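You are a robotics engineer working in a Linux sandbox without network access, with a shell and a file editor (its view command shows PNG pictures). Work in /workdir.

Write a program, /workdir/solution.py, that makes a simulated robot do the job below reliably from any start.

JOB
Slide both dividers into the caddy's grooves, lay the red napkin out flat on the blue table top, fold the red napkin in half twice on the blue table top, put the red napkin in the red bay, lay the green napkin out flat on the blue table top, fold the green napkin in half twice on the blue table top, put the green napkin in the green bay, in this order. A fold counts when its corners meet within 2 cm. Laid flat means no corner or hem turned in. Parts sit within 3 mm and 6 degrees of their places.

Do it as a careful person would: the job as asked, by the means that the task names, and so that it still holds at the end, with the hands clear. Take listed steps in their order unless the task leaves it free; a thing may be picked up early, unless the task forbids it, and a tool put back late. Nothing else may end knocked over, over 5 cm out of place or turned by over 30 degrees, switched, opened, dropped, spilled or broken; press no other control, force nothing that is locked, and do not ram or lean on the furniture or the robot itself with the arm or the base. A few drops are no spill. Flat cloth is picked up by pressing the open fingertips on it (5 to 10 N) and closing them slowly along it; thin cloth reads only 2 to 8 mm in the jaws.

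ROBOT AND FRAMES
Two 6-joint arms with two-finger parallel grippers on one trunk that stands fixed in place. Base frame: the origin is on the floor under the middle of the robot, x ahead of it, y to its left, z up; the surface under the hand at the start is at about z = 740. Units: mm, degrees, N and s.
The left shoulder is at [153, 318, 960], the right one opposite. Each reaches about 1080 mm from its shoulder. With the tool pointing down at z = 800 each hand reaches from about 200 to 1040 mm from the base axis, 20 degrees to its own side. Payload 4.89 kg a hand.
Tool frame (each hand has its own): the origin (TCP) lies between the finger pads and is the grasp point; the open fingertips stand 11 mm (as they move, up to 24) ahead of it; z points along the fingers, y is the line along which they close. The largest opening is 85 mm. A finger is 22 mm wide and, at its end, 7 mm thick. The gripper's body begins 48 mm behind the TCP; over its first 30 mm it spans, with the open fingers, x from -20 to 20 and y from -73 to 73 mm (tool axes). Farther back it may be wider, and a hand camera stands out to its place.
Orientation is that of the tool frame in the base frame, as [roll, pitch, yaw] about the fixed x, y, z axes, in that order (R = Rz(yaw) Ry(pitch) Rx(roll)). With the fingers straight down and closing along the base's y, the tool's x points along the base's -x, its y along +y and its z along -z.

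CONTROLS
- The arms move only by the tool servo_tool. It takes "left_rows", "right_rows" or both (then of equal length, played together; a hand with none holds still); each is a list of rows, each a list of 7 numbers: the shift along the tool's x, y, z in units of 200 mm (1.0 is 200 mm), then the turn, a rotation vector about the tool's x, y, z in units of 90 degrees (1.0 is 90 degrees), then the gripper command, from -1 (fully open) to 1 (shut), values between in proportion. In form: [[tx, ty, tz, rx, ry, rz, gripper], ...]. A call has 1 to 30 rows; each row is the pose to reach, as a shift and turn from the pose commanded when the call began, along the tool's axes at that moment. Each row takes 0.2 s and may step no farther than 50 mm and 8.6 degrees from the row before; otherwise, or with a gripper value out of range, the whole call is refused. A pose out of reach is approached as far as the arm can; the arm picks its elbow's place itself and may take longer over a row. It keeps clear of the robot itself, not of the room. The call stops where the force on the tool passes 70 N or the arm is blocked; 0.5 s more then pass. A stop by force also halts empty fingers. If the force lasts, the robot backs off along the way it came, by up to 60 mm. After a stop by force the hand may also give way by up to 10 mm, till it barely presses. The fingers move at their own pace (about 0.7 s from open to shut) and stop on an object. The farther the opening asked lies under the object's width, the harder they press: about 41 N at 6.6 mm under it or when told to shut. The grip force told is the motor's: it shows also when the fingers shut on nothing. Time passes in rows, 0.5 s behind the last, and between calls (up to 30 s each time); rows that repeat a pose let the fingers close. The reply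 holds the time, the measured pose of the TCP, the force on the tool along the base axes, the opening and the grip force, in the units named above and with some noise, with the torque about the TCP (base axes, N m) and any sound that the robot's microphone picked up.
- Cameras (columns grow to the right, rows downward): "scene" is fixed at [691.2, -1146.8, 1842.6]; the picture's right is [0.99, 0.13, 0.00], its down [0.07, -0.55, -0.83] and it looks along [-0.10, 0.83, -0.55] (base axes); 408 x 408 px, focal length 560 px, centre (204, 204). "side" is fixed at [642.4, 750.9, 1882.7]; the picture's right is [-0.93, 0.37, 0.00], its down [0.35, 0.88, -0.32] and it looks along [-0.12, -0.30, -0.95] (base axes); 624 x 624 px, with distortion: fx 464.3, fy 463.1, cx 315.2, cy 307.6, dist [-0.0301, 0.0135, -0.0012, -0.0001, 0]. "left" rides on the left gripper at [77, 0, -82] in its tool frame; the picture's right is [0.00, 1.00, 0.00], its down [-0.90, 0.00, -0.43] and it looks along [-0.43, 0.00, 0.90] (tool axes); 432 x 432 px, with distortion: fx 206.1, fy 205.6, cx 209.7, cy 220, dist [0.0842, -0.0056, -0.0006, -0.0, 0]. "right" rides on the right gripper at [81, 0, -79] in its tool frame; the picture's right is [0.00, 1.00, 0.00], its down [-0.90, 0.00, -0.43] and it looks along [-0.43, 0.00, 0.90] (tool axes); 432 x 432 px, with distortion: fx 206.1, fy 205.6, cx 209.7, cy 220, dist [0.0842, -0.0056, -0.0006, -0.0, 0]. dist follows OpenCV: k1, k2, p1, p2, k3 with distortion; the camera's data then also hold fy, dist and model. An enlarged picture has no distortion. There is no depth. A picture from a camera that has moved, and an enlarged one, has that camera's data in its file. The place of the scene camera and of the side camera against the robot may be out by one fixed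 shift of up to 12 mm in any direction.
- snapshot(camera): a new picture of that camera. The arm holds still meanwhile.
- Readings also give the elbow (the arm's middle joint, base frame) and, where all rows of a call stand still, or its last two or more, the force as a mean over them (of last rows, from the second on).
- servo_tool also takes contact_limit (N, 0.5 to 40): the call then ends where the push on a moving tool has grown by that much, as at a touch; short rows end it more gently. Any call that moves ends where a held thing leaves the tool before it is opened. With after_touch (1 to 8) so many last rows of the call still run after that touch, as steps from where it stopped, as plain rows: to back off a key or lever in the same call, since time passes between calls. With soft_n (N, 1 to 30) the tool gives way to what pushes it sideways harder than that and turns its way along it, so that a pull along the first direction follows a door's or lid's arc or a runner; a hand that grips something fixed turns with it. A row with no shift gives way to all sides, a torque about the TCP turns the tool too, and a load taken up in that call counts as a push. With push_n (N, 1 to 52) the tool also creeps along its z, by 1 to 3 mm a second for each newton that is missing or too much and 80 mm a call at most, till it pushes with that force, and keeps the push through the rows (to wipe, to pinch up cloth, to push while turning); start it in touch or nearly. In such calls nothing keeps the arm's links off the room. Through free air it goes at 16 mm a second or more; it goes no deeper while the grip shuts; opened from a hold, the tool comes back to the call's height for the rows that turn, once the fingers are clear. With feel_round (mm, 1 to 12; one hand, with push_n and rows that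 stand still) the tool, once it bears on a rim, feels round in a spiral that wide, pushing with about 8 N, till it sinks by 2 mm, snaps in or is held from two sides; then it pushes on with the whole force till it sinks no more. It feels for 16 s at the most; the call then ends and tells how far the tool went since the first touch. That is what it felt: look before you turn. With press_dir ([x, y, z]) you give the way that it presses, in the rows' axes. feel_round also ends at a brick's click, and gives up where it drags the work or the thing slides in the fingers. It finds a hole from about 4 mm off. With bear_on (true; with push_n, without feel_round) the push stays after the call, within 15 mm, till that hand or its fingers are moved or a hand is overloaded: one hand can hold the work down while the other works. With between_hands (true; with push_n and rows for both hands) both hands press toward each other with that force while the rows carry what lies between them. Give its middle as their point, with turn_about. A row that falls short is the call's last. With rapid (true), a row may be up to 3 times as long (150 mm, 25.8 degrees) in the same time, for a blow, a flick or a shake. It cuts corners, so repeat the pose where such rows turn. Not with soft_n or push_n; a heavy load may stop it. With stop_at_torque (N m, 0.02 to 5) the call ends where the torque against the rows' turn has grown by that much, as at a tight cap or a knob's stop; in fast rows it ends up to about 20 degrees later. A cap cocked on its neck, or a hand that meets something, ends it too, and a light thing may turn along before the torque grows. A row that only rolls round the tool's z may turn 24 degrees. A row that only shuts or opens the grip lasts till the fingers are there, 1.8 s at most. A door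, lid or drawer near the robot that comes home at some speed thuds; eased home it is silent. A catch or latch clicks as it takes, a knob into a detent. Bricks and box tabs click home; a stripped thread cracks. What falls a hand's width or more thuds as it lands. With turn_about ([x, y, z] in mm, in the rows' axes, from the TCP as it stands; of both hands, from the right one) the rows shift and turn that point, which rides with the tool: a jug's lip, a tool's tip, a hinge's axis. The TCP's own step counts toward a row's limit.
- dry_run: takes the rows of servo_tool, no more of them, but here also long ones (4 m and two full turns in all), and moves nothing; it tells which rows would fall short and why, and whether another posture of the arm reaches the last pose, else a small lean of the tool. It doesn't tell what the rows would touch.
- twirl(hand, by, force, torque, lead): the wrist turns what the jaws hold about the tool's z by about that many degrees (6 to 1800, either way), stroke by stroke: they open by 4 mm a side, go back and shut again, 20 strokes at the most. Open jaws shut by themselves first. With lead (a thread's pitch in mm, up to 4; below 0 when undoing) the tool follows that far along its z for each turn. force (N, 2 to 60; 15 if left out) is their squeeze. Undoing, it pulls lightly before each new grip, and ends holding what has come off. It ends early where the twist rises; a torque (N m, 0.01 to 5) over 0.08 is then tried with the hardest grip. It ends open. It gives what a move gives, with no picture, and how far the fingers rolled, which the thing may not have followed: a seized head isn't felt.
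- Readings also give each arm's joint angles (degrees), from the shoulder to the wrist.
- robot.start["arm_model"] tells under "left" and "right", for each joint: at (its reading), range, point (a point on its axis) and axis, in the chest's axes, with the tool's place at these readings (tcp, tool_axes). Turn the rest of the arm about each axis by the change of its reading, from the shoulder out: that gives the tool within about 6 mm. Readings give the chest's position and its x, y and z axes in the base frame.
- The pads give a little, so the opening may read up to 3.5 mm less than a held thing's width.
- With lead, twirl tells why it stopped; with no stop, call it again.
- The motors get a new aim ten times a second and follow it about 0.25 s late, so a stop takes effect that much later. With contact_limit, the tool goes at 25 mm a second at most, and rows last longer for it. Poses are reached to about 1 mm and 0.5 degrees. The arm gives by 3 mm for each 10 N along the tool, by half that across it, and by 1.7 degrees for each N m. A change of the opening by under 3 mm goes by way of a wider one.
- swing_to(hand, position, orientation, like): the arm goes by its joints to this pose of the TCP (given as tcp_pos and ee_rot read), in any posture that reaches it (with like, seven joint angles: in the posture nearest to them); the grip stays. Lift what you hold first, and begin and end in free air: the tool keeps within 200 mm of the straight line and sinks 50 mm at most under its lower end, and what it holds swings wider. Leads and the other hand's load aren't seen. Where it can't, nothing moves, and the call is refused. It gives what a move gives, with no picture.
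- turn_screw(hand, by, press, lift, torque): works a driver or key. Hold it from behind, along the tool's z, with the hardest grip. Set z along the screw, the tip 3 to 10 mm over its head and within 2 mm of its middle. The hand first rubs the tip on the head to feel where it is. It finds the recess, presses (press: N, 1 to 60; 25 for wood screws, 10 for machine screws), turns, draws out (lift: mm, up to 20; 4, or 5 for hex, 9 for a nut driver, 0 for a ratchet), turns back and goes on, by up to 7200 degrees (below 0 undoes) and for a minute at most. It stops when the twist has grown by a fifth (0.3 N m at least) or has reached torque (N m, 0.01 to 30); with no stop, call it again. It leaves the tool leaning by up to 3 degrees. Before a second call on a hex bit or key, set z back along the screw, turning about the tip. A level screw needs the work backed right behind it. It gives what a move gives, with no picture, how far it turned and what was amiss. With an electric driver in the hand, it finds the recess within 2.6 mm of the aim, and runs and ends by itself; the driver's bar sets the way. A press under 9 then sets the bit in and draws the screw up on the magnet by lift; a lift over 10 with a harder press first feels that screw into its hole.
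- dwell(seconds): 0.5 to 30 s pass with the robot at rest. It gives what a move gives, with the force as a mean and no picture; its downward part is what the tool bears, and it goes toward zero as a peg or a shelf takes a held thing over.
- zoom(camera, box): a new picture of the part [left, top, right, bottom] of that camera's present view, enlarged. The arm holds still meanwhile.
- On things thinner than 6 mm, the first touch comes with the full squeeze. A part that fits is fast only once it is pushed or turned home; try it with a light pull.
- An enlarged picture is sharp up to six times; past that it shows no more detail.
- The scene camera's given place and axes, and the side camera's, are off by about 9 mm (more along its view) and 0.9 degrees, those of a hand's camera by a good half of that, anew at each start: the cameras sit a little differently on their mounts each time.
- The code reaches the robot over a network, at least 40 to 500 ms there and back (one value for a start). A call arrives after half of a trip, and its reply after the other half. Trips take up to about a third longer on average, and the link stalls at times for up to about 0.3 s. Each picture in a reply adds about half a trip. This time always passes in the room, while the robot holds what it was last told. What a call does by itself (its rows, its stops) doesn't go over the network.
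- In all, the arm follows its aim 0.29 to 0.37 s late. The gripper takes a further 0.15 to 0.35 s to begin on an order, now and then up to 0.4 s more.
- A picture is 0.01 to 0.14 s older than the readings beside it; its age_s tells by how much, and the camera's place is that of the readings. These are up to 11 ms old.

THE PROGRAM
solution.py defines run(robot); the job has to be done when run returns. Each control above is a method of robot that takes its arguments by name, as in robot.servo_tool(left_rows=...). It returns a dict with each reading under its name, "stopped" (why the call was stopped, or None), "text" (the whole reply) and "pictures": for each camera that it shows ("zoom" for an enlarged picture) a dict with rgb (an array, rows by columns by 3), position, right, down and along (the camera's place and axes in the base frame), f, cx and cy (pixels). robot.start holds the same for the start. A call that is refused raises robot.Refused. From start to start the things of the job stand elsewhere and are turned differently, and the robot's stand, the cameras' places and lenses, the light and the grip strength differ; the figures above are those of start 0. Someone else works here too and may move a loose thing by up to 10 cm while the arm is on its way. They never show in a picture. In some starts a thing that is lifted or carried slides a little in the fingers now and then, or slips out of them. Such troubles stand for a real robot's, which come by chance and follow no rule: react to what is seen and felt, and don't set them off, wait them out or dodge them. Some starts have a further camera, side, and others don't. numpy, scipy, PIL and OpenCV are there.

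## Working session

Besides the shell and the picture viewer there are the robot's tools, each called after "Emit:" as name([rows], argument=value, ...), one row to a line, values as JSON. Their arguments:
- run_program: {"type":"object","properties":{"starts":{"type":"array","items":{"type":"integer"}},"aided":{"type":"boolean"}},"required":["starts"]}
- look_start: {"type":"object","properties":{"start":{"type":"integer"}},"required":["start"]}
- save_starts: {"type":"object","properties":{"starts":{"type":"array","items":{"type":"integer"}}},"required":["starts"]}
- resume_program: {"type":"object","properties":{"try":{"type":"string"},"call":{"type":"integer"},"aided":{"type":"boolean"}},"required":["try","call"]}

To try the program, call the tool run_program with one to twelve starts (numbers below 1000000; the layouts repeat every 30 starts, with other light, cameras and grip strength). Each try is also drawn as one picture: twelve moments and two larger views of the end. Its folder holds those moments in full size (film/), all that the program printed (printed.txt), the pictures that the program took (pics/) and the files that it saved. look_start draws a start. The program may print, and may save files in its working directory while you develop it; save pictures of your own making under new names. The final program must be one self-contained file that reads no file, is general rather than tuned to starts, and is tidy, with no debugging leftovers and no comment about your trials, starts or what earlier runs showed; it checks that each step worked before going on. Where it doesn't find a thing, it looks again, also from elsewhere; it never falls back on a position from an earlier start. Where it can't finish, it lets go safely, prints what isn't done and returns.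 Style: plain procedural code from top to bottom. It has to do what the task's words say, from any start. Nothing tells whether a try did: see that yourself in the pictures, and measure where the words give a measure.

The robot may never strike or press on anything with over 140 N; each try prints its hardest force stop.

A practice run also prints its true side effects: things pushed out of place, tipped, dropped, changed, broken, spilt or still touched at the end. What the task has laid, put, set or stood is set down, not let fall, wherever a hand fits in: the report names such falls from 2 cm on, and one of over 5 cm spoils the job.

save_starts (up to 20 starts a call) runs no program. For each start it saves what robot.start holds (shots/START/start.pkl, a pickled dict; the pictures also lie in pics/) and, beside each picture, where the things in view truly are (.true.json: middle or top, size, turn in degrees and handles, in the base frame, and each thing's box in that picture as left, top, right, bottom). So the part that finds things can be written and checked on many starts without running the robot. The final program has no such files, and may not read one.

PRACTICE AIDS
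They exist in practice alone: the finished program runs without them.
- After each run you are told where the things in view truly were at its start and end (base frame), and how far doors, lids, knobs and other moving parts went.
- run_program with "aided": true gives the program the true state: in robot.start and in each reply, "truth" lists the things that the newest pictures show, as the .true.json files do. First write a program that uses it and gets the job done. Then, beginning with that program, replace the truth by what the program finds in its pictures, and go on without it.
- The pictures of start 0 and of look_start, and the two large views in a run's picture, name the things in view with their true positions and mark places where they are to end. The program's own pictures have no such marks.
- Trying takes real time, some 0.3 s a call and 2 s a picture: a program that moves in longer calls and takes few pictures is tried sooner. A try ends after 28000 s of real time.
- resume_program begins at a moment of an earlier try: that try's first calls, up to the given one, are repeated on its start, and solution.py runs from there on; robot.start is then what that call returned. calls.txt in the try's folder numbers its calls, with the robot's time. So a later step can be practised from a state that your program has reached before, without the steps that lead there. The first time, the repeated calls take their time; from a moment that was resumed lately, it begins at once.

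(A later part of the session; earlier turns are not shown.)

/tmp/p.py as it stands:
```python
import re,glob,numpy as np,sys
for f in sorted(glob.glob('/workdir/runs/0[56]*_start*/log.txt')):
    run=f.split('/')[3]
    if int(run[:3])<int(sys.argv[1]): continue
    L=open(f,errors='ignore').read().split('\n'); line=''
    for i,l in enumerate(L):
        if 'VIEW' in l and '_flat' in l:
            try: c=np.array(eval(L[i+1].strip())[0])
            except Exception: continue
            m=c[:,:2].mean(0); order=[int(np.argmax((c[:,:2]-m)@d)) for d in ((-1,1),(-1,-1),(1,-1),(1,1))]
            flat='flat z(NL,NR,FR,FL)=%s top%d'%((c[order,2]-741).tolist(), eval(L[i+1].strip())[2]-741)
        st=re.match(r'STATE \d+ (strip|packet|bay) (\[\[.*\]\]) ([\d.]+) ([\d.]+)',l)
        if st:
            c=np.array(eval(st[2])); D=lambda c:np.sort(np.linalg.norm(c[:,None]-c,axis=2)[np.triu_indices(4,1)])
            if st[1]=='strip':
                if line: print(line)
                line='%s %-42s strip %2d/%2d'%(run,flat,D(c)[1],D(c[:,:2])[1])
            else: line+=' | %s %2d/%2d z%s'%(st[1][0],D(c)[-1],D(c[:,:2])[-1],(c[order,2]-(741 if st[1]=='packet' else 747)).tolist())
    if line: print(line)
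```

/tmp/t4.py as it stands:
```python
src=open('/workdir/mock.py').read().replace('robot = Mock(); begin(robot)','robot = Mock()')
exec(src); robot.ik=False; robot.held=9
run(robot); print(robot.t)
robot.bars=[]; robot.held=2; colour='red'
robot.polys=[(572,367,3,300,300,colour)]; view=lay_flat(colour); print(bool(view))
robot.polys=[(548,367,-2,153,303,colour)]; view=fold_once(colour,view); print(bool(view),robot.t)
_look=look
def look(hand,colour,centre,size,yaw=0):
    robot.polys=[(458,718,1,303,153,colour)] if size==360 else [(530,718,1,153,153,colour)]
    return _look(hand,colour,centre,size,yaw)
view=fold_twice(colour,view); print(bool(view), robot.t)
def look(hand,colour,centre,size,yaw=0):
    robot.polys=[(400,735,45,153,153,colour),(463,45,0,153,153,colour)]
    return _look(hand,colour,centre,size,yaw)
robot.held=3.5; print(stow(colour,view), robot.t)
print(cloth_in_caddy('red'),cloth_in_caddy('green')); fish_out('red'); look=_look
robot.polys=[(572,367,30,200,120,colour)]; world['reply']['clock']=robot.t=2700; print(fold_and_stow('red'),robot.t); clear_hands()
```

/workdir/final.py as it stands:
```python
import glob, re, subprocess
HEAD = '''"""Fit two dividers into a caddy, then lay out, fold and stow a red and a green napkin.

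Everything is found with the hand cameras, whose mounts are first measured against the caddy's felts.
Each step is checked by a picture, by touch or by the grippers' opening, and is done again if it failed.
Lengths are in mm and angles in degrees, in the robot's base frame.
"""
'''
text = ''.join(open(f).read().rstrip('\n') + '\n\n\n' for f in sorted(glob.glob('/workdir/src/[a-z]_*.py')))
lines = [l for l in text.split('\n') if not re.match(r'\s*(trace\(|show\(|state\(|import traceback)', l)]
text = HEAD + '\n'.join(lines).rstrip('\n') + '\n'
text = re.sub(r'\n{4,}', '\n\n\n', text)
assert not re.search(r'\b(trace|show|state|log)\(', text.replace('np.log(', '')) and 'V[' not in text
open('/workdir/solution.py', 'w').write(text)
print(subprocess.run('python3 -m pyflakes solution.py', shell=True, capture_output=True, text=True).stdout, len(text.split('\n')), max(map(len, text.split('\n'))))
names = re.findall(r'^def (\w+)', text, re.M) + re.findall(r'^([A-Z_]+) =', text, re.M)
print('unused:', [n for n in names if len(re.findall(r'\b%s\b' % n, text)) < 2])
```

```bash
cd /workdir; python3 final.py; cp solution.py final_068.py; (timeout 400 python3 /tmp/t4.py > /tmp/t4.out 2>&1 &) ; timeout 30 python3 brief.py 068 | cut -c1-900; timeout 30 python3 /tmp/p.py 68
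```

```text
 1743 141
unused: []
#156g 01_heap@264:.26 r159 hems[98. 80.] t0.17/0.33 02_draw:.32 g16/52/45 STOP:slip PUT 
     03_heap@326:.32 r196 hems[0. 0.] t0.45/0.06 g40/40/0 STOP:slip PUT 
     04_heap@383:.32 r199 hems[0. 0.] t0.26/0.14 g40/40/0 05_kite:.14 L256 [0. 0.] g40/40/0 06_kite:.29 L321 [ 99. 123.] 07_tria:.47 sharp 08_laid:.92 r118 NEAR83/0.9/lean16 STOP:slip 09_laid:.99 r95 NEAR-3/0.7/lean0 STOP:slip 10_laid:1.01 r1 c1 ^-2 c0 ^3 c7 ^5 I c2 ^3 c2 ^1 16_flat:1.01 r1 b8 17_stri@785:.53 <10,13> STOP:slip 18_alon:.47 a1 r0 [ 1. -0.] s2.4 19_pack:.27 <<18>> STOP:slip 20_edge:.25 a44 [2. 1.] s4.5 21_bay:None <<22>> 22_bay:None <<21>> DONE EXTRA PUT 
#156g 23_heap@1015:.38 r244 hems[147. 112.] t0.09/0.45 g58/18/-45 24_kite:.26 L309 [0. 0.] 25_tria:.51 sharp 26_laid:.85 r158 NEAR0/1.8/lean0 weak 27_laid:.93 r64 NEAR81/0.8/lean16 weak weak 28_laid:.93 r79 NEAR4/2.6/lean0 29_laid:.98 r28 c16 ^-1 31_side:.22 S c13 ^8 33_side:.22 S c16 ^4 35_side:.25 S c11 ^1 c1 ^7 c1 ^-2 c0 ^1 40_flat:.98 NEAR-94/1.3/lean0 41_laid:.95 r129 NEAR94/1.0/lean17 STOP:slip 42_laid:.99 r45 NEAR-1/0.9/lean0 weak STOP:slip 43_laid:1.0 r35 c1 ^-1 c5 ^8 I c6 ^8 U2.0^8 c14 ^1 48_side:.26 U1.9^4 c14 ^5 c4 ^2 c3 ^0 52_flat:1.0 hems[215. 253.] t0.73/0.72 g16/52/45 53_kite:.25 L337 [0. 0.]
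#157g 01_heap@226:.26 r161 hems[100.  81.] t0.22/0.33 02_draw:.32 g16/52/45 03_kite:.27 L341 [61. 84.] 04_tria:.62 sharp 05_laid:.8 r154 NEAR-15/0.3/lean0 weak 06_laid:.86 r375 NEAR94/0.7/lean17 weak 07_laid:1.01 r33 c4 ^3 c1 ^2 c8 ^13 U1.8^8 c7 ^3 I c4 ^3 c4 ^14 U1.4^8 c3 ^7 U1.4^4 c8 ^1 I c9 ^-0 17_flat:1.01 r13 b9 18_stri@736:.53 <3,10> STOP:slip 19_alon:.48 a0 r0 [ 3. -1.] s2.2 20_pack:.28 <<13>> 21_edge:.26 a45 [ 4. -1.] s3.7 22_bay:None <<15>> 23_bay:None <<15>> DONE EXTRA PUT 
#157g 24_heap@969:.22 r132 hems[45. 69.] t0.37/0.61 g40/40/0 weak weak PUT 
     25_heap@1028:.24 r144 hems[70. 96.] t0.58/0.60 g16/52/45 26_kite:.19 L275 [39. 60.] g40/40/0 weak weak PUT 
     27_heap@1156:.42 r258 hems[156.  96.] t0.79/0.77 g58/18/-45 weak 28_kite:.26 L297 [0. 0.] 29_tria:.44 sharp weak weak 30_laid:.96 r93 NEAR1/0.3/lean0 31_laid:.99 r47 FAR0/0.4/lean0 weak weak 32_laid:1.02 r1 c6 ^1 c6 ^14 U1.7^8 c8 ^7 I c5 ^9 c4 ^8 U1.6^8 c16 ^-0 39_side:.3 S c8 ^6 I c5 ^3 c2 ^0 43_flat:1.03 r20 b13 44_stri@1683:.53 <7,14> STOP:slip 45_alon:.48 a2 r0 [ 3. -2.] s2.8 46_pack:.27 <<18>>
#158g 01_heap@226:.26 r160 hems[98. 81.] t0.19/0.33 02_draw:.32 g16/52/45 03_kite:.27 L334 [39. 37.] 04_tria:.54 sharp 05_laid:.91 r215 NEAR-12/0.3/lean0 weak 06_laid:1.0 r5 c24 ^6 08_side:.25 STOP:slip I c4 ^-1 c1 ^4 c1 ^-0 c4 ^-1 13_flat:1.01 r0 b4 14_stri@534:.52 <1,5> STOP:slip 15_alon:.47 a1 r35 [ 2. -3.] s2.0 16_pack:.27 <<8>> 17_edge:.25 a43 [ 1. -1.] s4.2 18_bay:None <<13>> 19_bay:None <<13>> DONE EXTRA PUT 
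#158g 20_heap@761:.31 r168 hems[93. 87.] t0.72/0.60 g16/52/45 21_kite:.25 L325 [126.  99.] 22_tria:.49 sharp weak 
     23_heap@888:.68 r175 NEAR111/0.8/lean18 STOP:reach rightthe arm would meet the ot weak weak 24_laid:1.01 r8 c21 ^10 U2.1^8 c20 ^10 U2.1^4 c16 ^11 U2.5^2 c17 ^4 c1 ^1 c6 ^9 U1.7^8 c6 ^6 U1.5^4 c6 ^7 U2.2^2 c5 ^7 c2 ^3 35_flat:1.0 FAR1/0.3/lean0 weak 36_laid:1.02 r11 c6 ^-1 c3 ^2 c2 ^-0 c1 ^4 41_flat:1.02 r10 b17 NEAR2/0.2/lean0 42_laid:1.01 r27 c1 ^-2 c2 ^0 c4 ^-0 c2 ^4 47_flat:1.01 r26 b13 48_stri@1401:.52 <5,6> STOP:slip 49_alon:.47 a0 r0 [1. 1.] s2.4 50_pack:.27 <<6>> 51_edge:.26 a44 [ 3. -2.] s3.9 52_bay:None <<11>> 53_bay:None <<12>> DONE EXTRA PUT STOP:slip 
#158g 54_heap@1629:.2 r102 hems[90. 84.] t0.69/0.66 g16/52/45 55_kite:.19 L277 [0. 0.] g40/40/0 56_kite:.43 L365 [ 99. 111.] 57_tria:.59 sharp weak weak weak PUT 
     58_heap@1809:.61 r289 hems[137.  63.] t0.64/0.71 g58/18/-45
#159g 01_heap@256:.26 r160 hems[100.  81.] t0.21/0.30 02_draw:.32 g16/52/45 03_kite:.24 L347 [48. 58.] 04_tria:.56 sharp 05_laid:.94 r150 NEAR-11/0.3/lean0 weak 06_laid:1.03 r0 c1 ^-2 c3 ^7 c8 ^15 U2.0^8 c5 ^-0 c2 ^-2 12_flat:1.01 r4 b8 13_stri@566:.52 <7,8> STOP:slip 14_alon:.48 a1 r27 [ 4. -1.] s2.1 15_pack:.27 <<14>> 16_edge:.26 a44 [ 7. -2.] s4.1 17_bay:None <<20>> 18_bay:None <<20>> DONE EXTRA PUT 
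#159g 19_heap@796:.33 r133 hems[142. 149.] t0.75/0.75 g16/52/45 20_kite:.16 L305 [0. 0.] 21_tria:.39 sharp 22_laid:.74 r474 NEAR18/0.1/lean0 STOP:slip 23_laid:.95 r99 NEAR-3/0.8/lean0 STOP:slip 24_laid:.98 r120 NEAR1/0.9/lean0 STOP:force STOP:slip 25_laid:1.01 r2 c1 ^-1 c1 ^-0 c7 ^8 U2.1^8 c21 ^2 30_side:.3 I c18 ^4 32_side:.33 U1.6^4 c24 ^2 c3 ^3 35_flat:1.0 NEAR-1/0.5/lean0 STOP:slip 36_laid:1.02 r11 c0 ^-1 c0 ^0 c16 ^7 40_side:.26 S c16 ^4 42_side:.32 I c10 ^5 U1.2^8 c8 ^-1 c3 ^1 46_flat:1.02 r10 b8 47_stri@1421:.53 <2,3> STOP:slip 48_alon:.48 a0 r0 [ 3. -0.] s2.2 49_pack:.27 <<8>> 50_edge:.25 a44 [ 5. -3.] s4.4 51_bay:None <<13>> 52_bay:None <<13>> DONE
#160g 01_heap@195:.26 r161 hems[99. 80.] t0.18/0.34 02_draw:.31 g16/52/45 03_kite:.26 L363 [58. 72.] 04_tria:.4 sharp 05_laid:.79 r275 NEAR-12/0.4/lean0 weak 06_laid:.96 r89 FAR-2/0.4/lean0 weak 07_laid:.95 r101 NEAR1/0.1/lean0 STOP:slip 08_laid:1.03 r5 c0 ^1 c3 ^6 c2 ^9 U1.6^8 c6 ^7 U1.7^4 c6 ^6 U2.4^2 c3 ^1 c5 ^1 16_flat:1.01 r11 b7 17_stri@633:.53 <1,5> STOP:slip 18_alon:.47 a0 r0 [-0.  0.] s3.0 19_pack:.28 <<5>> 20_edge:.27 a43 [ 7. -1.] s4.1 21_bay:None <<10>> 22_bay:None <<9>> DONE EXTRA PUT 
#160g 23_heap@836:.15 r62 hems[0. 0.] t0.45/0.62 g40/40/0 PUT 
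     24_heap@886:.2 r65 hems[0. 0.] t0.05/0.05 g40/40/0 25_kite:.13 L266 [60. 45.] g62/22/0 26_kite:.33 L308 [0. 0.] 27_tria:.45 PUT 
     28_heap@1050:.33 r147 hems[0. 0.] t0.22/0.24 g40/40/0 29_kite:.14 L279 [0. 0.] g40/40/0 30_kite:.2 L324 [0. 0.] 31_tria:.42 sharp 32_laid:.95 r202 NEAR-13/0.4/lean0 weak weak STOP:slip 33_laid:1.01 r14 c0 ^2 c3 ^1 c8 ^3 I c9 ^-0 c2 ^-0 39_flat:1.01 r15 b6 40_stri@1359:.53 <4,8> STOP:slip 41_alon:.46 a-1 r142 [-11.  -1.] STOP:slip 42_alon:.51 a-4 r5 [24.  2.] STOP:slip 43_alon:.48 a0 r0 [3. 0.] s2.3 44_pack:.27 <<8>> 45_edge:.26 a43 [ 7. -1.] s4.7 46_bay:None <<14>> 47_bay:None <<12>> DONE
#161g 01_heap@236:.26 r161 hems[100.  83.] t0.19/0.29 02_draw:.32 g16/52/45 03_kite:.24 L339 [48. 45.] 04_tria:.54 sharp 05_laid:.95 r47 NEAR-10/0.2/lean0 weak 06_laid:1.01 r21 c2 ^-2 c2 ^4 c14 ^14 U1.6^8 c6 ^10 U1.7^4 c5 ^6 U2.0^2 c6 ^6 c2 ^3 14_flat:.99 r29 b8 15_stri@585:.52 <4,7> STOP:slip 16_alon:.47 a2 r235 [-3. -1.] 17_alon:.51 a-2 r5 [27.  5.] 18_alon:.47 a0 r4 [ 3. -0.] s2.8 19_pack:.27 <<16>> 20_edge:.27 a45 [ 7. -2.] STOP:slip 21_edge:.26 a45 [2. 0.] s4.8 22_bay:None <<16>> 23_bay:None <<15>> DONE EXTRA PUT 
#161g 24_heap@846:.15 r81 hems[40. 51.] t0.34/0.23 25_draw:.16 g58/18/-45 26_kite:.14 L287 [57. 75.] 27_tria:.38 sharp 28_laid:1.01 r13 c9 ^10 U1.5^8 c7 ^5 I c6 ^6 c8 ^2 I c1 ^-1 c1 ^10 U1.9^8 c14 ^12 U2.4^4 c9 ^-0 I c6 ^-1 c1 ^3 39_flat:1.0 r1 b9 40_stri@1172:.52 <10,12> STOP:slip 41_alon:.47 a0 r9 [ 1. -1.] s2.8 42_pack:.27 <<16>> 43_edge:.26 a44 [ 5. -1.] s4.6 44_bay:None <<15>> 45_bay:None <<13>> DONE EXTRA PUT 
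#161g 46_heap@1383:.31 r172 hems[95. 70.] t0.63/0.61 g58/18/-45 47_kite:.15 L290 [0. 0.] 48_tria:.28 sharp double5.4 
     49_heap@1510:.6 r144 NEAR34/3.5/lean0 STOP:slip 50_laid:.82 r136 NEAR92/1.0/lean16 weak 51_laid:1.03 r0 c9 ^10 I c8 ^10 U2.0^8 c12 ^7 55_side:.3 U1.4^4 c22 ^3 c1 ^-1 c1 ^-2 c4 ^11 U1.8^8 c5 ^5 U1.6^4 c2 ^5 U1.6^2 c1 ^3 63_flat:.99 FAR-1/0.4/lean1
#162g 01_heap@204:.26 r162 hems[100.  83.] t0.19/0.27 02_draw:.32 g16/52/45 03_kite:.13 L273 [57. 52.] g62/22/0 04_kite:.18 L290 [0. 0.] 05_tria:.41 PUT 
     06_heap@405:.31 r182 hems[49. 72.] t0.38/0.28 07_draw:.29 g40/40/0 weak 08_kite:.19 L290 [0. 0.] 09_tria:.42 sharp STOP:slip 
     10_heap@574:.6 r237 NEAR75/1.0/lean16 STOP:slip 11_laid:.99 r40 c1 ^0 c6 ^-1 c11 ^-1 I c11 ^-2 U1.0^8 c23 ^5 17_side:.29 S c3 ^-1 c5 ^-2 20_flat:.99 NEAR-2/0.8/lean0 STOP:slip 21_laid:.95 r104 NEAR88/0.8/lean16 22_laid:.96 r101 NEAR0/1.3/lean0 23_laid:.94 r201 NEAR-91/1.0/lean0 24_laid:.92 r141 FAR3/2.4/lean0 25_laid:.99 r117 hems[251. 286.] t0.75/0.75 g16/52/45 26_kite:.31 L391 [193.  42.] 27_tria:.45 sharp 
     28_heap@1135:.51 r337 hems[0. 0.] t0.10/0.68 g40/40/0 weak 29_kite:.19 L299 [0. 0.] 30_tria:.45 sharp 31_laid:.98 r42 c3 ^-2 c0 ^1 c8 ^2 I c8 ^1 c11 ^8 I c2 ^2 38_flat:1.0 r24 b12 39_stri@1406:.53 <7,9> STOP:slip 40_alon:.45 a0 r65 [-11.  -4.] STOP:slip 41_alon:.46 a0 r78 [-7.  0.] s0.0 42_alon:.46 a0 r80 [-7.  0.] s0.1 43_alon:.46 a0 r83 [-7.  0.] s0.2 PUT 
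     44_heap@1558:.46 r86 hems[77. 84.] t0.60/0.67 g62/22/0 45_kite:.23 L310 [152.  81.] 46_tria:.5 blunt 
     47_heap@1677:.56 r150 hems[245.  66.] t0.74/0.75 g58/18/-45 48_kite:.25 L348 [0. 0.]
#163g 01_heap@261:.26 r158 hems[98. 81.] t0.20/0.33 02_draw:.32 g16/52/45 03_kite:.24 L331 [0. 0.] 04_tria:.36 sharp 05_laid:.85 r104 NEAR-10/0.1/lean0 weak 06_laid:1.0 r28 c0 ^0 c4 ^4 c5 ^-2 c2 ^-1 11_flat:1.0 r28 b13 12_stri@555:.52 <7,9> STOP:slip 13_alon:.48 a0 r2 [ 7. -1.] s2.1 14_pack:.28 <<16>> STOP:slip 15_edge:.26 a44 [ 5. -1.] s3.4 16_bay:None <<7>> 17_bay:None <<7>> DONE EXTRA PUT 
#163g 18_heap@777:.25 r153 hems[82. 61.] t0.61/0.60 g62/22/0 19_kite:.17 L257 [106. 143.] g16/52/45 20_kite:.23 L310 [45. 35.] 21_tria:.51 sharp 22_laid:.95 r84 NEAR-9/0.1/lean0 weak 23_laid:.99 r22 c7 ^-0 I c4 ^0 c2 ^-1 c11 ^0 I c8 ^3 c11 ^2 I c4 ^-1 31_flat:1.0 r13 b9 32_stri@1158:.52 <2,9> STOP:slip 33_alon:.47 a1 r1 [ 1. -0.] s2.0 34_pack:.27 <<14>> 35_edge:.25 a44 [ 0. -2.] s3.9 36_bay:None <<12>> 37_bay:None <<13>> DONE EXTRA PUT 
#163g 38_heap@1374:.28 r170 hems[0. 0.] t0.20/0.26 g40/40/0 39_kite:.03 L182 [25. 50.] g40/40/0 STOP:slip PUT 
     40_heap@1461:.28 r172 hems[0. 0.] t0.17/0.09 g40/40/0 41_kite:.13 L275 [0. 0.] STOP:slip g40/40/0 42_kite:.29 L336 [39. 37.] 43_tria:.47 sharp 44_laid:1.0 r44 c5 ^6 c3 ^3 c14 ^9 48_side:.25 I c7 ^5 U2.1^8 c8 ^3 c1 ^0 52_flat:1.01 r8 b8
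#164g 01_heap@206:.26 r160 hems[100.  81.] t0.19/0.32 02_draw:.32 g16/52/45 03_kite:.29 L343 [48. 46.] 04_tria:.54 sharp 05_laid:.85 r188 NEAR81/0.8/lean16 06_laid:.93 r240 FAR5/0.3/lean0 weak weak 07_laid:1.03 r0 c4 ^2 c1 ^2 c4 ^5 U2.2^8 c15 ^2 12_side:.31 S c7 ^5 I c8 ^4 c1 ^1 16_flat:1.03 r0 b8 17_stri@604:.53 <8,12> STOP:slip 18_alon:.47 a0 r0 [ 1. -1.] s2.4 19_pack:.28 <<13>> 20_edge:.26 a45 [ 4. -1.] s4.3 21_bay:None <<17>> 22_bay:None <<17>> DONE EXTRA PUT 
#164g 23_heap@813:.2 r103 hems[ 84. 135.] t0.71/0.52 g16/52/45 24_kite:.21 L275 [52. 51.] g62/22/0 weak weak PUT 
     25_heap@910:.37 r142 hems[66. 57.] t0.24/0.53 g62/22/0 26_kite:.16 L252 [0. 0.] g40/40/0 weak weak PUT 
     27_heap@1014:.35 r151 hems[48. 46.] t0.40/0.33 28_draw:.35 g16/52/45 29_kite:.16 L233 [0. 0.] g40/40/0 weak 30_kite:.3 L340 [51. 80.] 31_tria:.51 sharp 32_laid:.74 r470 NEAR87/0.9/lean16 33_laid:1.0 r37 c2 ^4 c10 ^12 U2.0^8 c5 ^8 c2 ^4 c4 ^0 39_flat:.98 r36 b8 40_stri@1366:.52 <7,16> STOP:slip 41_alon:.47 a0 r0 [ 0. -2.] s2.5 42_pack:.27 <<21>> 43_edge:.26 a44 [ 4. -2.] s4.3 44_bay:None <<22>> 45_bay:None <<20>> DONE
#165g 01_heap@180:.26 r160 hems[100.  81.] t0.20/0.34 02_draw:.32 g16/52/45 03_kite:.19 L318 [0. 0.] 04_tria:.28 PUT 
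     05_heap@312:.3 r186 hems[45. 69.] t0.47/0.53 g40/40/0 06_kite:.29 L317 [0. 0.] 07_tria:.48 sharp 08_laid:.83 r138 NEAR-18/0.1/lean0 weak weak 09_laid:.98 r46 FAR1/0.4/lean0 10_laid:1.02 r6 c2 ^-0 c2 ^4 c0 ^1 c0 ^1 15_flat:1.03 r6 b7 16_stri@614:.52 <2,9> STOP:slip 17_alon:.45 a5 r301 [-11.  -9.] STOP:slip 18_alon:.51 a-1 r54 [25.  1.] 19_alon:.47 a0 r6 [4. 2.] s2.0 20_pack:.27 <<8>> STOP:slip 21_edge:.25 a42 [ 3. -1.] s4.8 22_bay:None <<15>> 23_bay:None <<16>> DONE EXTRA PUT 
#165g 24_heap@849:.34 r210 hems[0. 0.] t0.10/0.10 g40/40/0 25_kite:.02 L184 [0. 0.] g40/40/0 26_kite:.3 L320 [87. 67.] 27_tria:.62 sharp weak weak 28_laid:.94 r105 NEAR2/0.1/lean0 weak weak 29_laid:.99 r58 FAR-3/0.8/lean1 30_laid:1.03 r1 c4 ^-2 c5 ^1 c1 ^6 U1.6^8 c1 ^-2 c1 ^-2 36_flat:1.03 r10 b9 37_stri@1268:.52 <3,5> STOP:slip 38_alon:.47 a1 r2 [-1. -1.] s2.8 39_pack:.27 <<11>> STOP:slip 40_edge:.25 a45 [-1.  0.] s4.4 41_bay:None <<17>> 42_bay:None <<17>> DONE
#166g 01_heap@304:.26 r160 hems[100.  81.] t0.18/0.34 02_draw:.32 g16/52/45 03_kite:.2 L302 [0. 0.] 04_tria:.6 sharp 
     05_heap@434:.67 r301 NEAR69/1.0/lean16 weak 06_laid:1.01 r0 c1 ^-1 c1 ^-1 c13 ^2 10_side:.26 I c9 ^4 c3 ^3 13_flat:1.01 r0 b8 14_stri@593:.52 <7,9> STOP:slip 15_alon:.48 a0 r2 [5. 0.] s2.3 16_pack:.27 <<18>> STOP:slip 17_edge:.25 a43 [ 3. -0.] s4.6 18_bay:None <<20>> 19_bay:None <<19>> DONE EXTRA PUT 
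#166g 20_heap@807:.23 r136 hems[69. 81.] t0.70/0.38 g62/22/0 21_kite:.24 L309 [72. 77.] 22_tria:.31 sharp weak weak 23_laid:.72 r409 NEAR80/3.0/lean16 STOP:slip 24_laid:.94 r72 NEAR2/0.8/lean0 STOP:force 25_laid:.97 r114 FAR-3/0.5/lean0 weak 26_laid:1.01 r29 c3 ^3 c7 ^11 c0 ^2 c2 ^-2 31_flat:1.01 r28 b10 32_stri@1179:.52 <1,18> STOP:slip 33_alon:.48 a1 r1 [ 3. -1.] s2.5 34_pack:.27 <<15>> STOP:slip 35_edge:.26 a43 [5. 2.] s61.3 36_edge:.26 a43 [5. 2.] s4.9 37_bay:None <<15>> 38_bay:None <<14>> DONE EXTRA PUT 
#166g 39_heap@1408:.33 r198 hems[135.  46.] t0.37/0.10 40_draw:.33 g58/18/-45 41_kite:.26 L330 [90. 66.] 42_tria:.43 sharp 
     43_heap@1550:.47 r231 hems[67. 92.] t0.71/0.73 g16/52/45 44_kite:.24 L339 [75. 80.] 45_tria:.51 sharp weak STOP:slip PUT
#167g 01_heap@184:.26 r160 hems[100.  80.] t0.19/0.34 02_draw:.32 g16/52/45 03_kite:.21 L326 [110.  87.] weak 04_tria:.46 sharp 
     05_heap@319:.65 r161 FAR1/0.5/lean7 weak 06_laid:1.02 r7 c13 ^12 U1.6^8 c5 ^4 c4 ^2 c3 ^-0 c1 ^-1 12_flat:1.02 r5 b8 13_stri@471:.52 <4,8> 14_alon:.51 PUT 
     15_heap@518:.5 r54 hems[132. 190.] t0.79/0.80 g16/52/45 16_kite:.16 L255 [0. 0.] g40/40/0 weak 17_kite:.29 L334 [33. 43.] 18_tria:.44 blunt 
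     19_heap@700:.69 r458 NEAR-12/0.3/lean0 20_laid:.97 r39 c2 ^-0 c3 ^-0 I c3 ^-2 U0.2^8 c2 ^-0 U0.5^4 c1 ^0 c4 ^4 c24 ^8 28_side:.22 S c33 ^2 30_side:.31 S c25 ^7 32_side:.33 S c23 ^10 34_flat:.98 NEAR2/0.7/lean0 35_laid:.99 r29 c3 ^-1 c7 ^-0 I c7 ^1 U0.0^8 c5 ^-1 c4 ^5 U1.9^8 c6 ^5 U1.8^4 c8 ^5 I c6 ^0 c26 ^5 45_side:.22 S c21 ^10 47_side:.22 S cNone 49_flat:.97 NEAR1/0.5/lean0 weak 50_laid:.98 r41 c5 ^2 c2 ^-2 c6 ^6 U1.3^8 c6 ^4 c28 ^6 56_side:.23 S c24 ^9 58_side:.22 S cNone 60_flat:.95 NEAR-83/1.0/lean0 weak weak STOP:force 61_laid:.93 r105 NEAR85/2.0/lean16 62_laid:.97 r79 NEAR2/0.7/lean0 63_laid:.99 r36 c0 ^1 c0 ^1 c3 ^3 c26 ^7 68_side:.22 S c22 ^8 70_side:.22 S c24 ^12 U2.0^8 c34 ^7 73_flat:.99 hems[0. 0.] t0.47/0.49 g40/40/0 74_kite:.24 L306 [0. 0.] 75_tria:.37 sharp 
     76_heap@1700:.63 r165 NEAR71/1.2/lean16 77_laid:.93 r275 NEAR90/0.8/lean17 STOP:slip 78_laid:.99 r24 c1 ^1 c1 ^1 c2 ^-0 c34 ^10 U1.6^8 c40 ^4 84_side:.26
068_start156 flat z(NL,NR,FR,FL)=[0, 5, 7, 3] top8      strip 13/10 | p 18/14 z[1, 0, 12, 0] | b 22/19 z[1, 3, 12, 0] | b 21/18 z[1, 1, 11, 0]
068_start157 flat z(NL,NR,FR,FL)=[1, 5, 5, 0] top13     strip 10/ 8 | p 13/12 z[0, 1, 8, 0] | b 15/13 z[1, 1, 8, 0] | b 15/13 z[1, 1, 8, 0]
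068_start157 flat z(NL,NR,FR,FL)=[0, 11, 4, 0] top11    strip 14/ 8 | p 18/12 z[2, 0, 14, 0]
068_start158 flat z(NL,NR,FR,FL)=[0, 4, 0, 0] top7      strip  5/ 3 | p  8/ 6 z[0, 1, 5, 0] | b 13/12 z[1, 1, 5, 0] | b 13/13 z[1, 1, 4, 0]
068_start158 flat z(NL,NR,FR,FL)=[0, 0, 0, 6] top15     strip  6/ 5 | p  6/ 5 z[1, 2, 5, 0] | b 11/10 z[1, 2, 5, 0] | b 12/10 z[1, 2, 6, 0]
068_start159 flat z(NL,NR,FR,FL)=[0, 7, 0, 0] top8      strip  8/ 7 | p 14/14 z[0, 1, 4, -1] | b 20/20 z[0, 1, 4, 0] | b 20/20 z[0, 1, 4, 0]
068_start159 flat z(NL,NR,FR,FL)=[0, 1, 0, 2] top7      strip  3/ 3 | p  8/ 7 z[0, 3, 4, 0] | b 13/12 z[0, 2, 4, 0] | b 13/12 z[0, 2, 4, 0]
068_start160 flat z(NL,NR,FR,FL)=[0, 5, 1, 1] top8      strip  5/ 2 | p  5/ 4 z[1, 0, 4, 0] | b 10/ 9 z[1, 2, 4, 0] | b  9/ 9 z[1, 2, 3, 0]
068_start160 flat z(NL,NR,FR,FL)=[2, 0, 0, 0] top12     strip  8/ 8 | p  8/ 5 z[5, 8, 8, 1] | b 14/12 z[2, 9, 9, 2] | b 12/11 z[4, 7, 7, 2]
068_start161 flat z(NL,NR,FR,FL)=[0, 4, 10, 3] top10    strip  7/ 5 | p 16/ 7 z[0, 1, 15, -1] | b 16/ 8 z[0, 1, 14, 0] | b 15/ 8 z[0, 1, 13, 0]
068_start161 flat z(NL,NR,FR,FL)=[7, 0, 0, 4] top9      strip 12/12 | p 16/12 z[2, 12, 10, 0] | b 15/13 z[5, 11, 11, 0] | b 13/13 z[5, 9, 10, 0]
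068_start162 flat z(NL,NR,FR,FL)=[0, 2, 4, 4] top17     strip  9/ 9
068_start163 flat z(NL,NR,FR,FL)=[2, 5, 0, 0] top10     strip  9/ 7 | p 16/16 z[3, 1, 4, 0] | b  7/ 6 z[2, 2, 4, 0] | b  7/ 6 z[2, 2, 3, 0]
068_start163 flat z(NL,NR,FR,FL)=[1, 1, 5, 0] top10     strip  9/ 4 | p 14/11 z[3, 4, 13, 2] | b 12/11 z[7, 8, 12, 6] | b 13/12 z[5, 6, 11, 5]
068_start164 flat z(NL,NR,FR,FL)=[2, 3, 7, 2] top7      strip 12/ 8 | p 13/11 z[0, 2, 9, 0] | b 17/15 z[1, 2, 8, 0] | b 17/15 z[1, 2, 9, 0]
068_start164 flat z(NL,NR,FR,FL)=[5, 8, 5, 0] top11     strip 16/ 7 | p 21/11 z[3, 3, 21, 2] | b 22/18 z[3, 4, 16, 3] | b 20/17 z[3, 4, 14, 3]
068_start165 flat z(NL,NR,FR,FL)=[0, 5, 4, 2] top9      strip  9/ 6 | p  8/ 6 z[1, 2, 8, 0] | b 15/13 z[1, 2, 8, 0] | b 16/13 z[1, 2, 8, 0]
068_start165 flat z(NL,NR,FR,FL)=[0, 1, 0, 0] top11     strip  5/ 5 | p 11/ 9 z[0, 2, 7, 0] | b 17/15 z[2, 6, 7, 0] | b 17/16 z[1, 4, 6, 0]
068_start166 flat z(NL,NR,FR,FL)=[0, 3, 8, 5] top9      strip  9/ 7 | p 18/14 z[1, 0, 12, 0] | b 20/17 z[1, 2, 11, 0] | b 19/17 z[1, 1, 10, 0]
068_start166 flat z(NL,NR,FR,FL)=[1, 13, 3, 0] top14    strip 18/11 | p 15/ 9 z[1, 0, 13, 0] | b 15/12 z[2, 1, 11, 2] | b 14/12 z[2, 1, 9, 1]
068_start167 flat z(NL,NR,FR,FL)=[7, 1, 0, 0] top10     strip  8/ 6
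```

```bash
cd /workdir; diff final_067.py solution.py; python3 -m pyflakes solution.py; grep -c "truth\|open(" solution.py; grep -l "broke off" runs/068_start*/printed.txt; tail -5 /tmp/t4.out
```

```text
1133c1133
< PATIENCE = 2800  # after so many seconds no new attempt at a napkin is begun
---
> PATIENCE = 4200  # after so many seconds no new attempt at a napkin is begun
1388c1388
<     return corner['short'] + (0 if sharp else 1.5 + 15 * corner['skew']) < 11.5
---
>     return corner['skew'] < 0.35 and corner['short'] + (0 if sharp else 1.5 + 15 * corner['skew']) < 11.5
1410c1410
<     return out, whole
---
>     return out and rise < highest + 4, whole
1416,1417c1416,1417
<     # The far right corner ends on top of the folded napkin, where nothing holds it down.
<     for place, highest in zip(box_corners(view, -45, 45, 135, -135), (11, 11, 4.5, 11)):
---
>     # The far corners end on top of the folded napkin and under it, where a curl matters the most.
>     for place, highest in zip(box_corners(view, -45, 45, 135, -135), (7, 11, 4.5, 4.5)):
1442a1443,1448
> def fills_corners(view):
>     """Whether a spread napkin reaches into all four corners of its box."""
>     gaps = [norm(view['outline'] - corner['tip']).min() for corner in box_corners(view, -45, 45, 135, -135)]
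>     return max(gaps) < 16
> 
> 
1454c1460
<             if flat and is_smooth(view):
---
>             if flat and is_smooth(view) and fills_corners(view):
0
python3.13: No module named pyflakes
```

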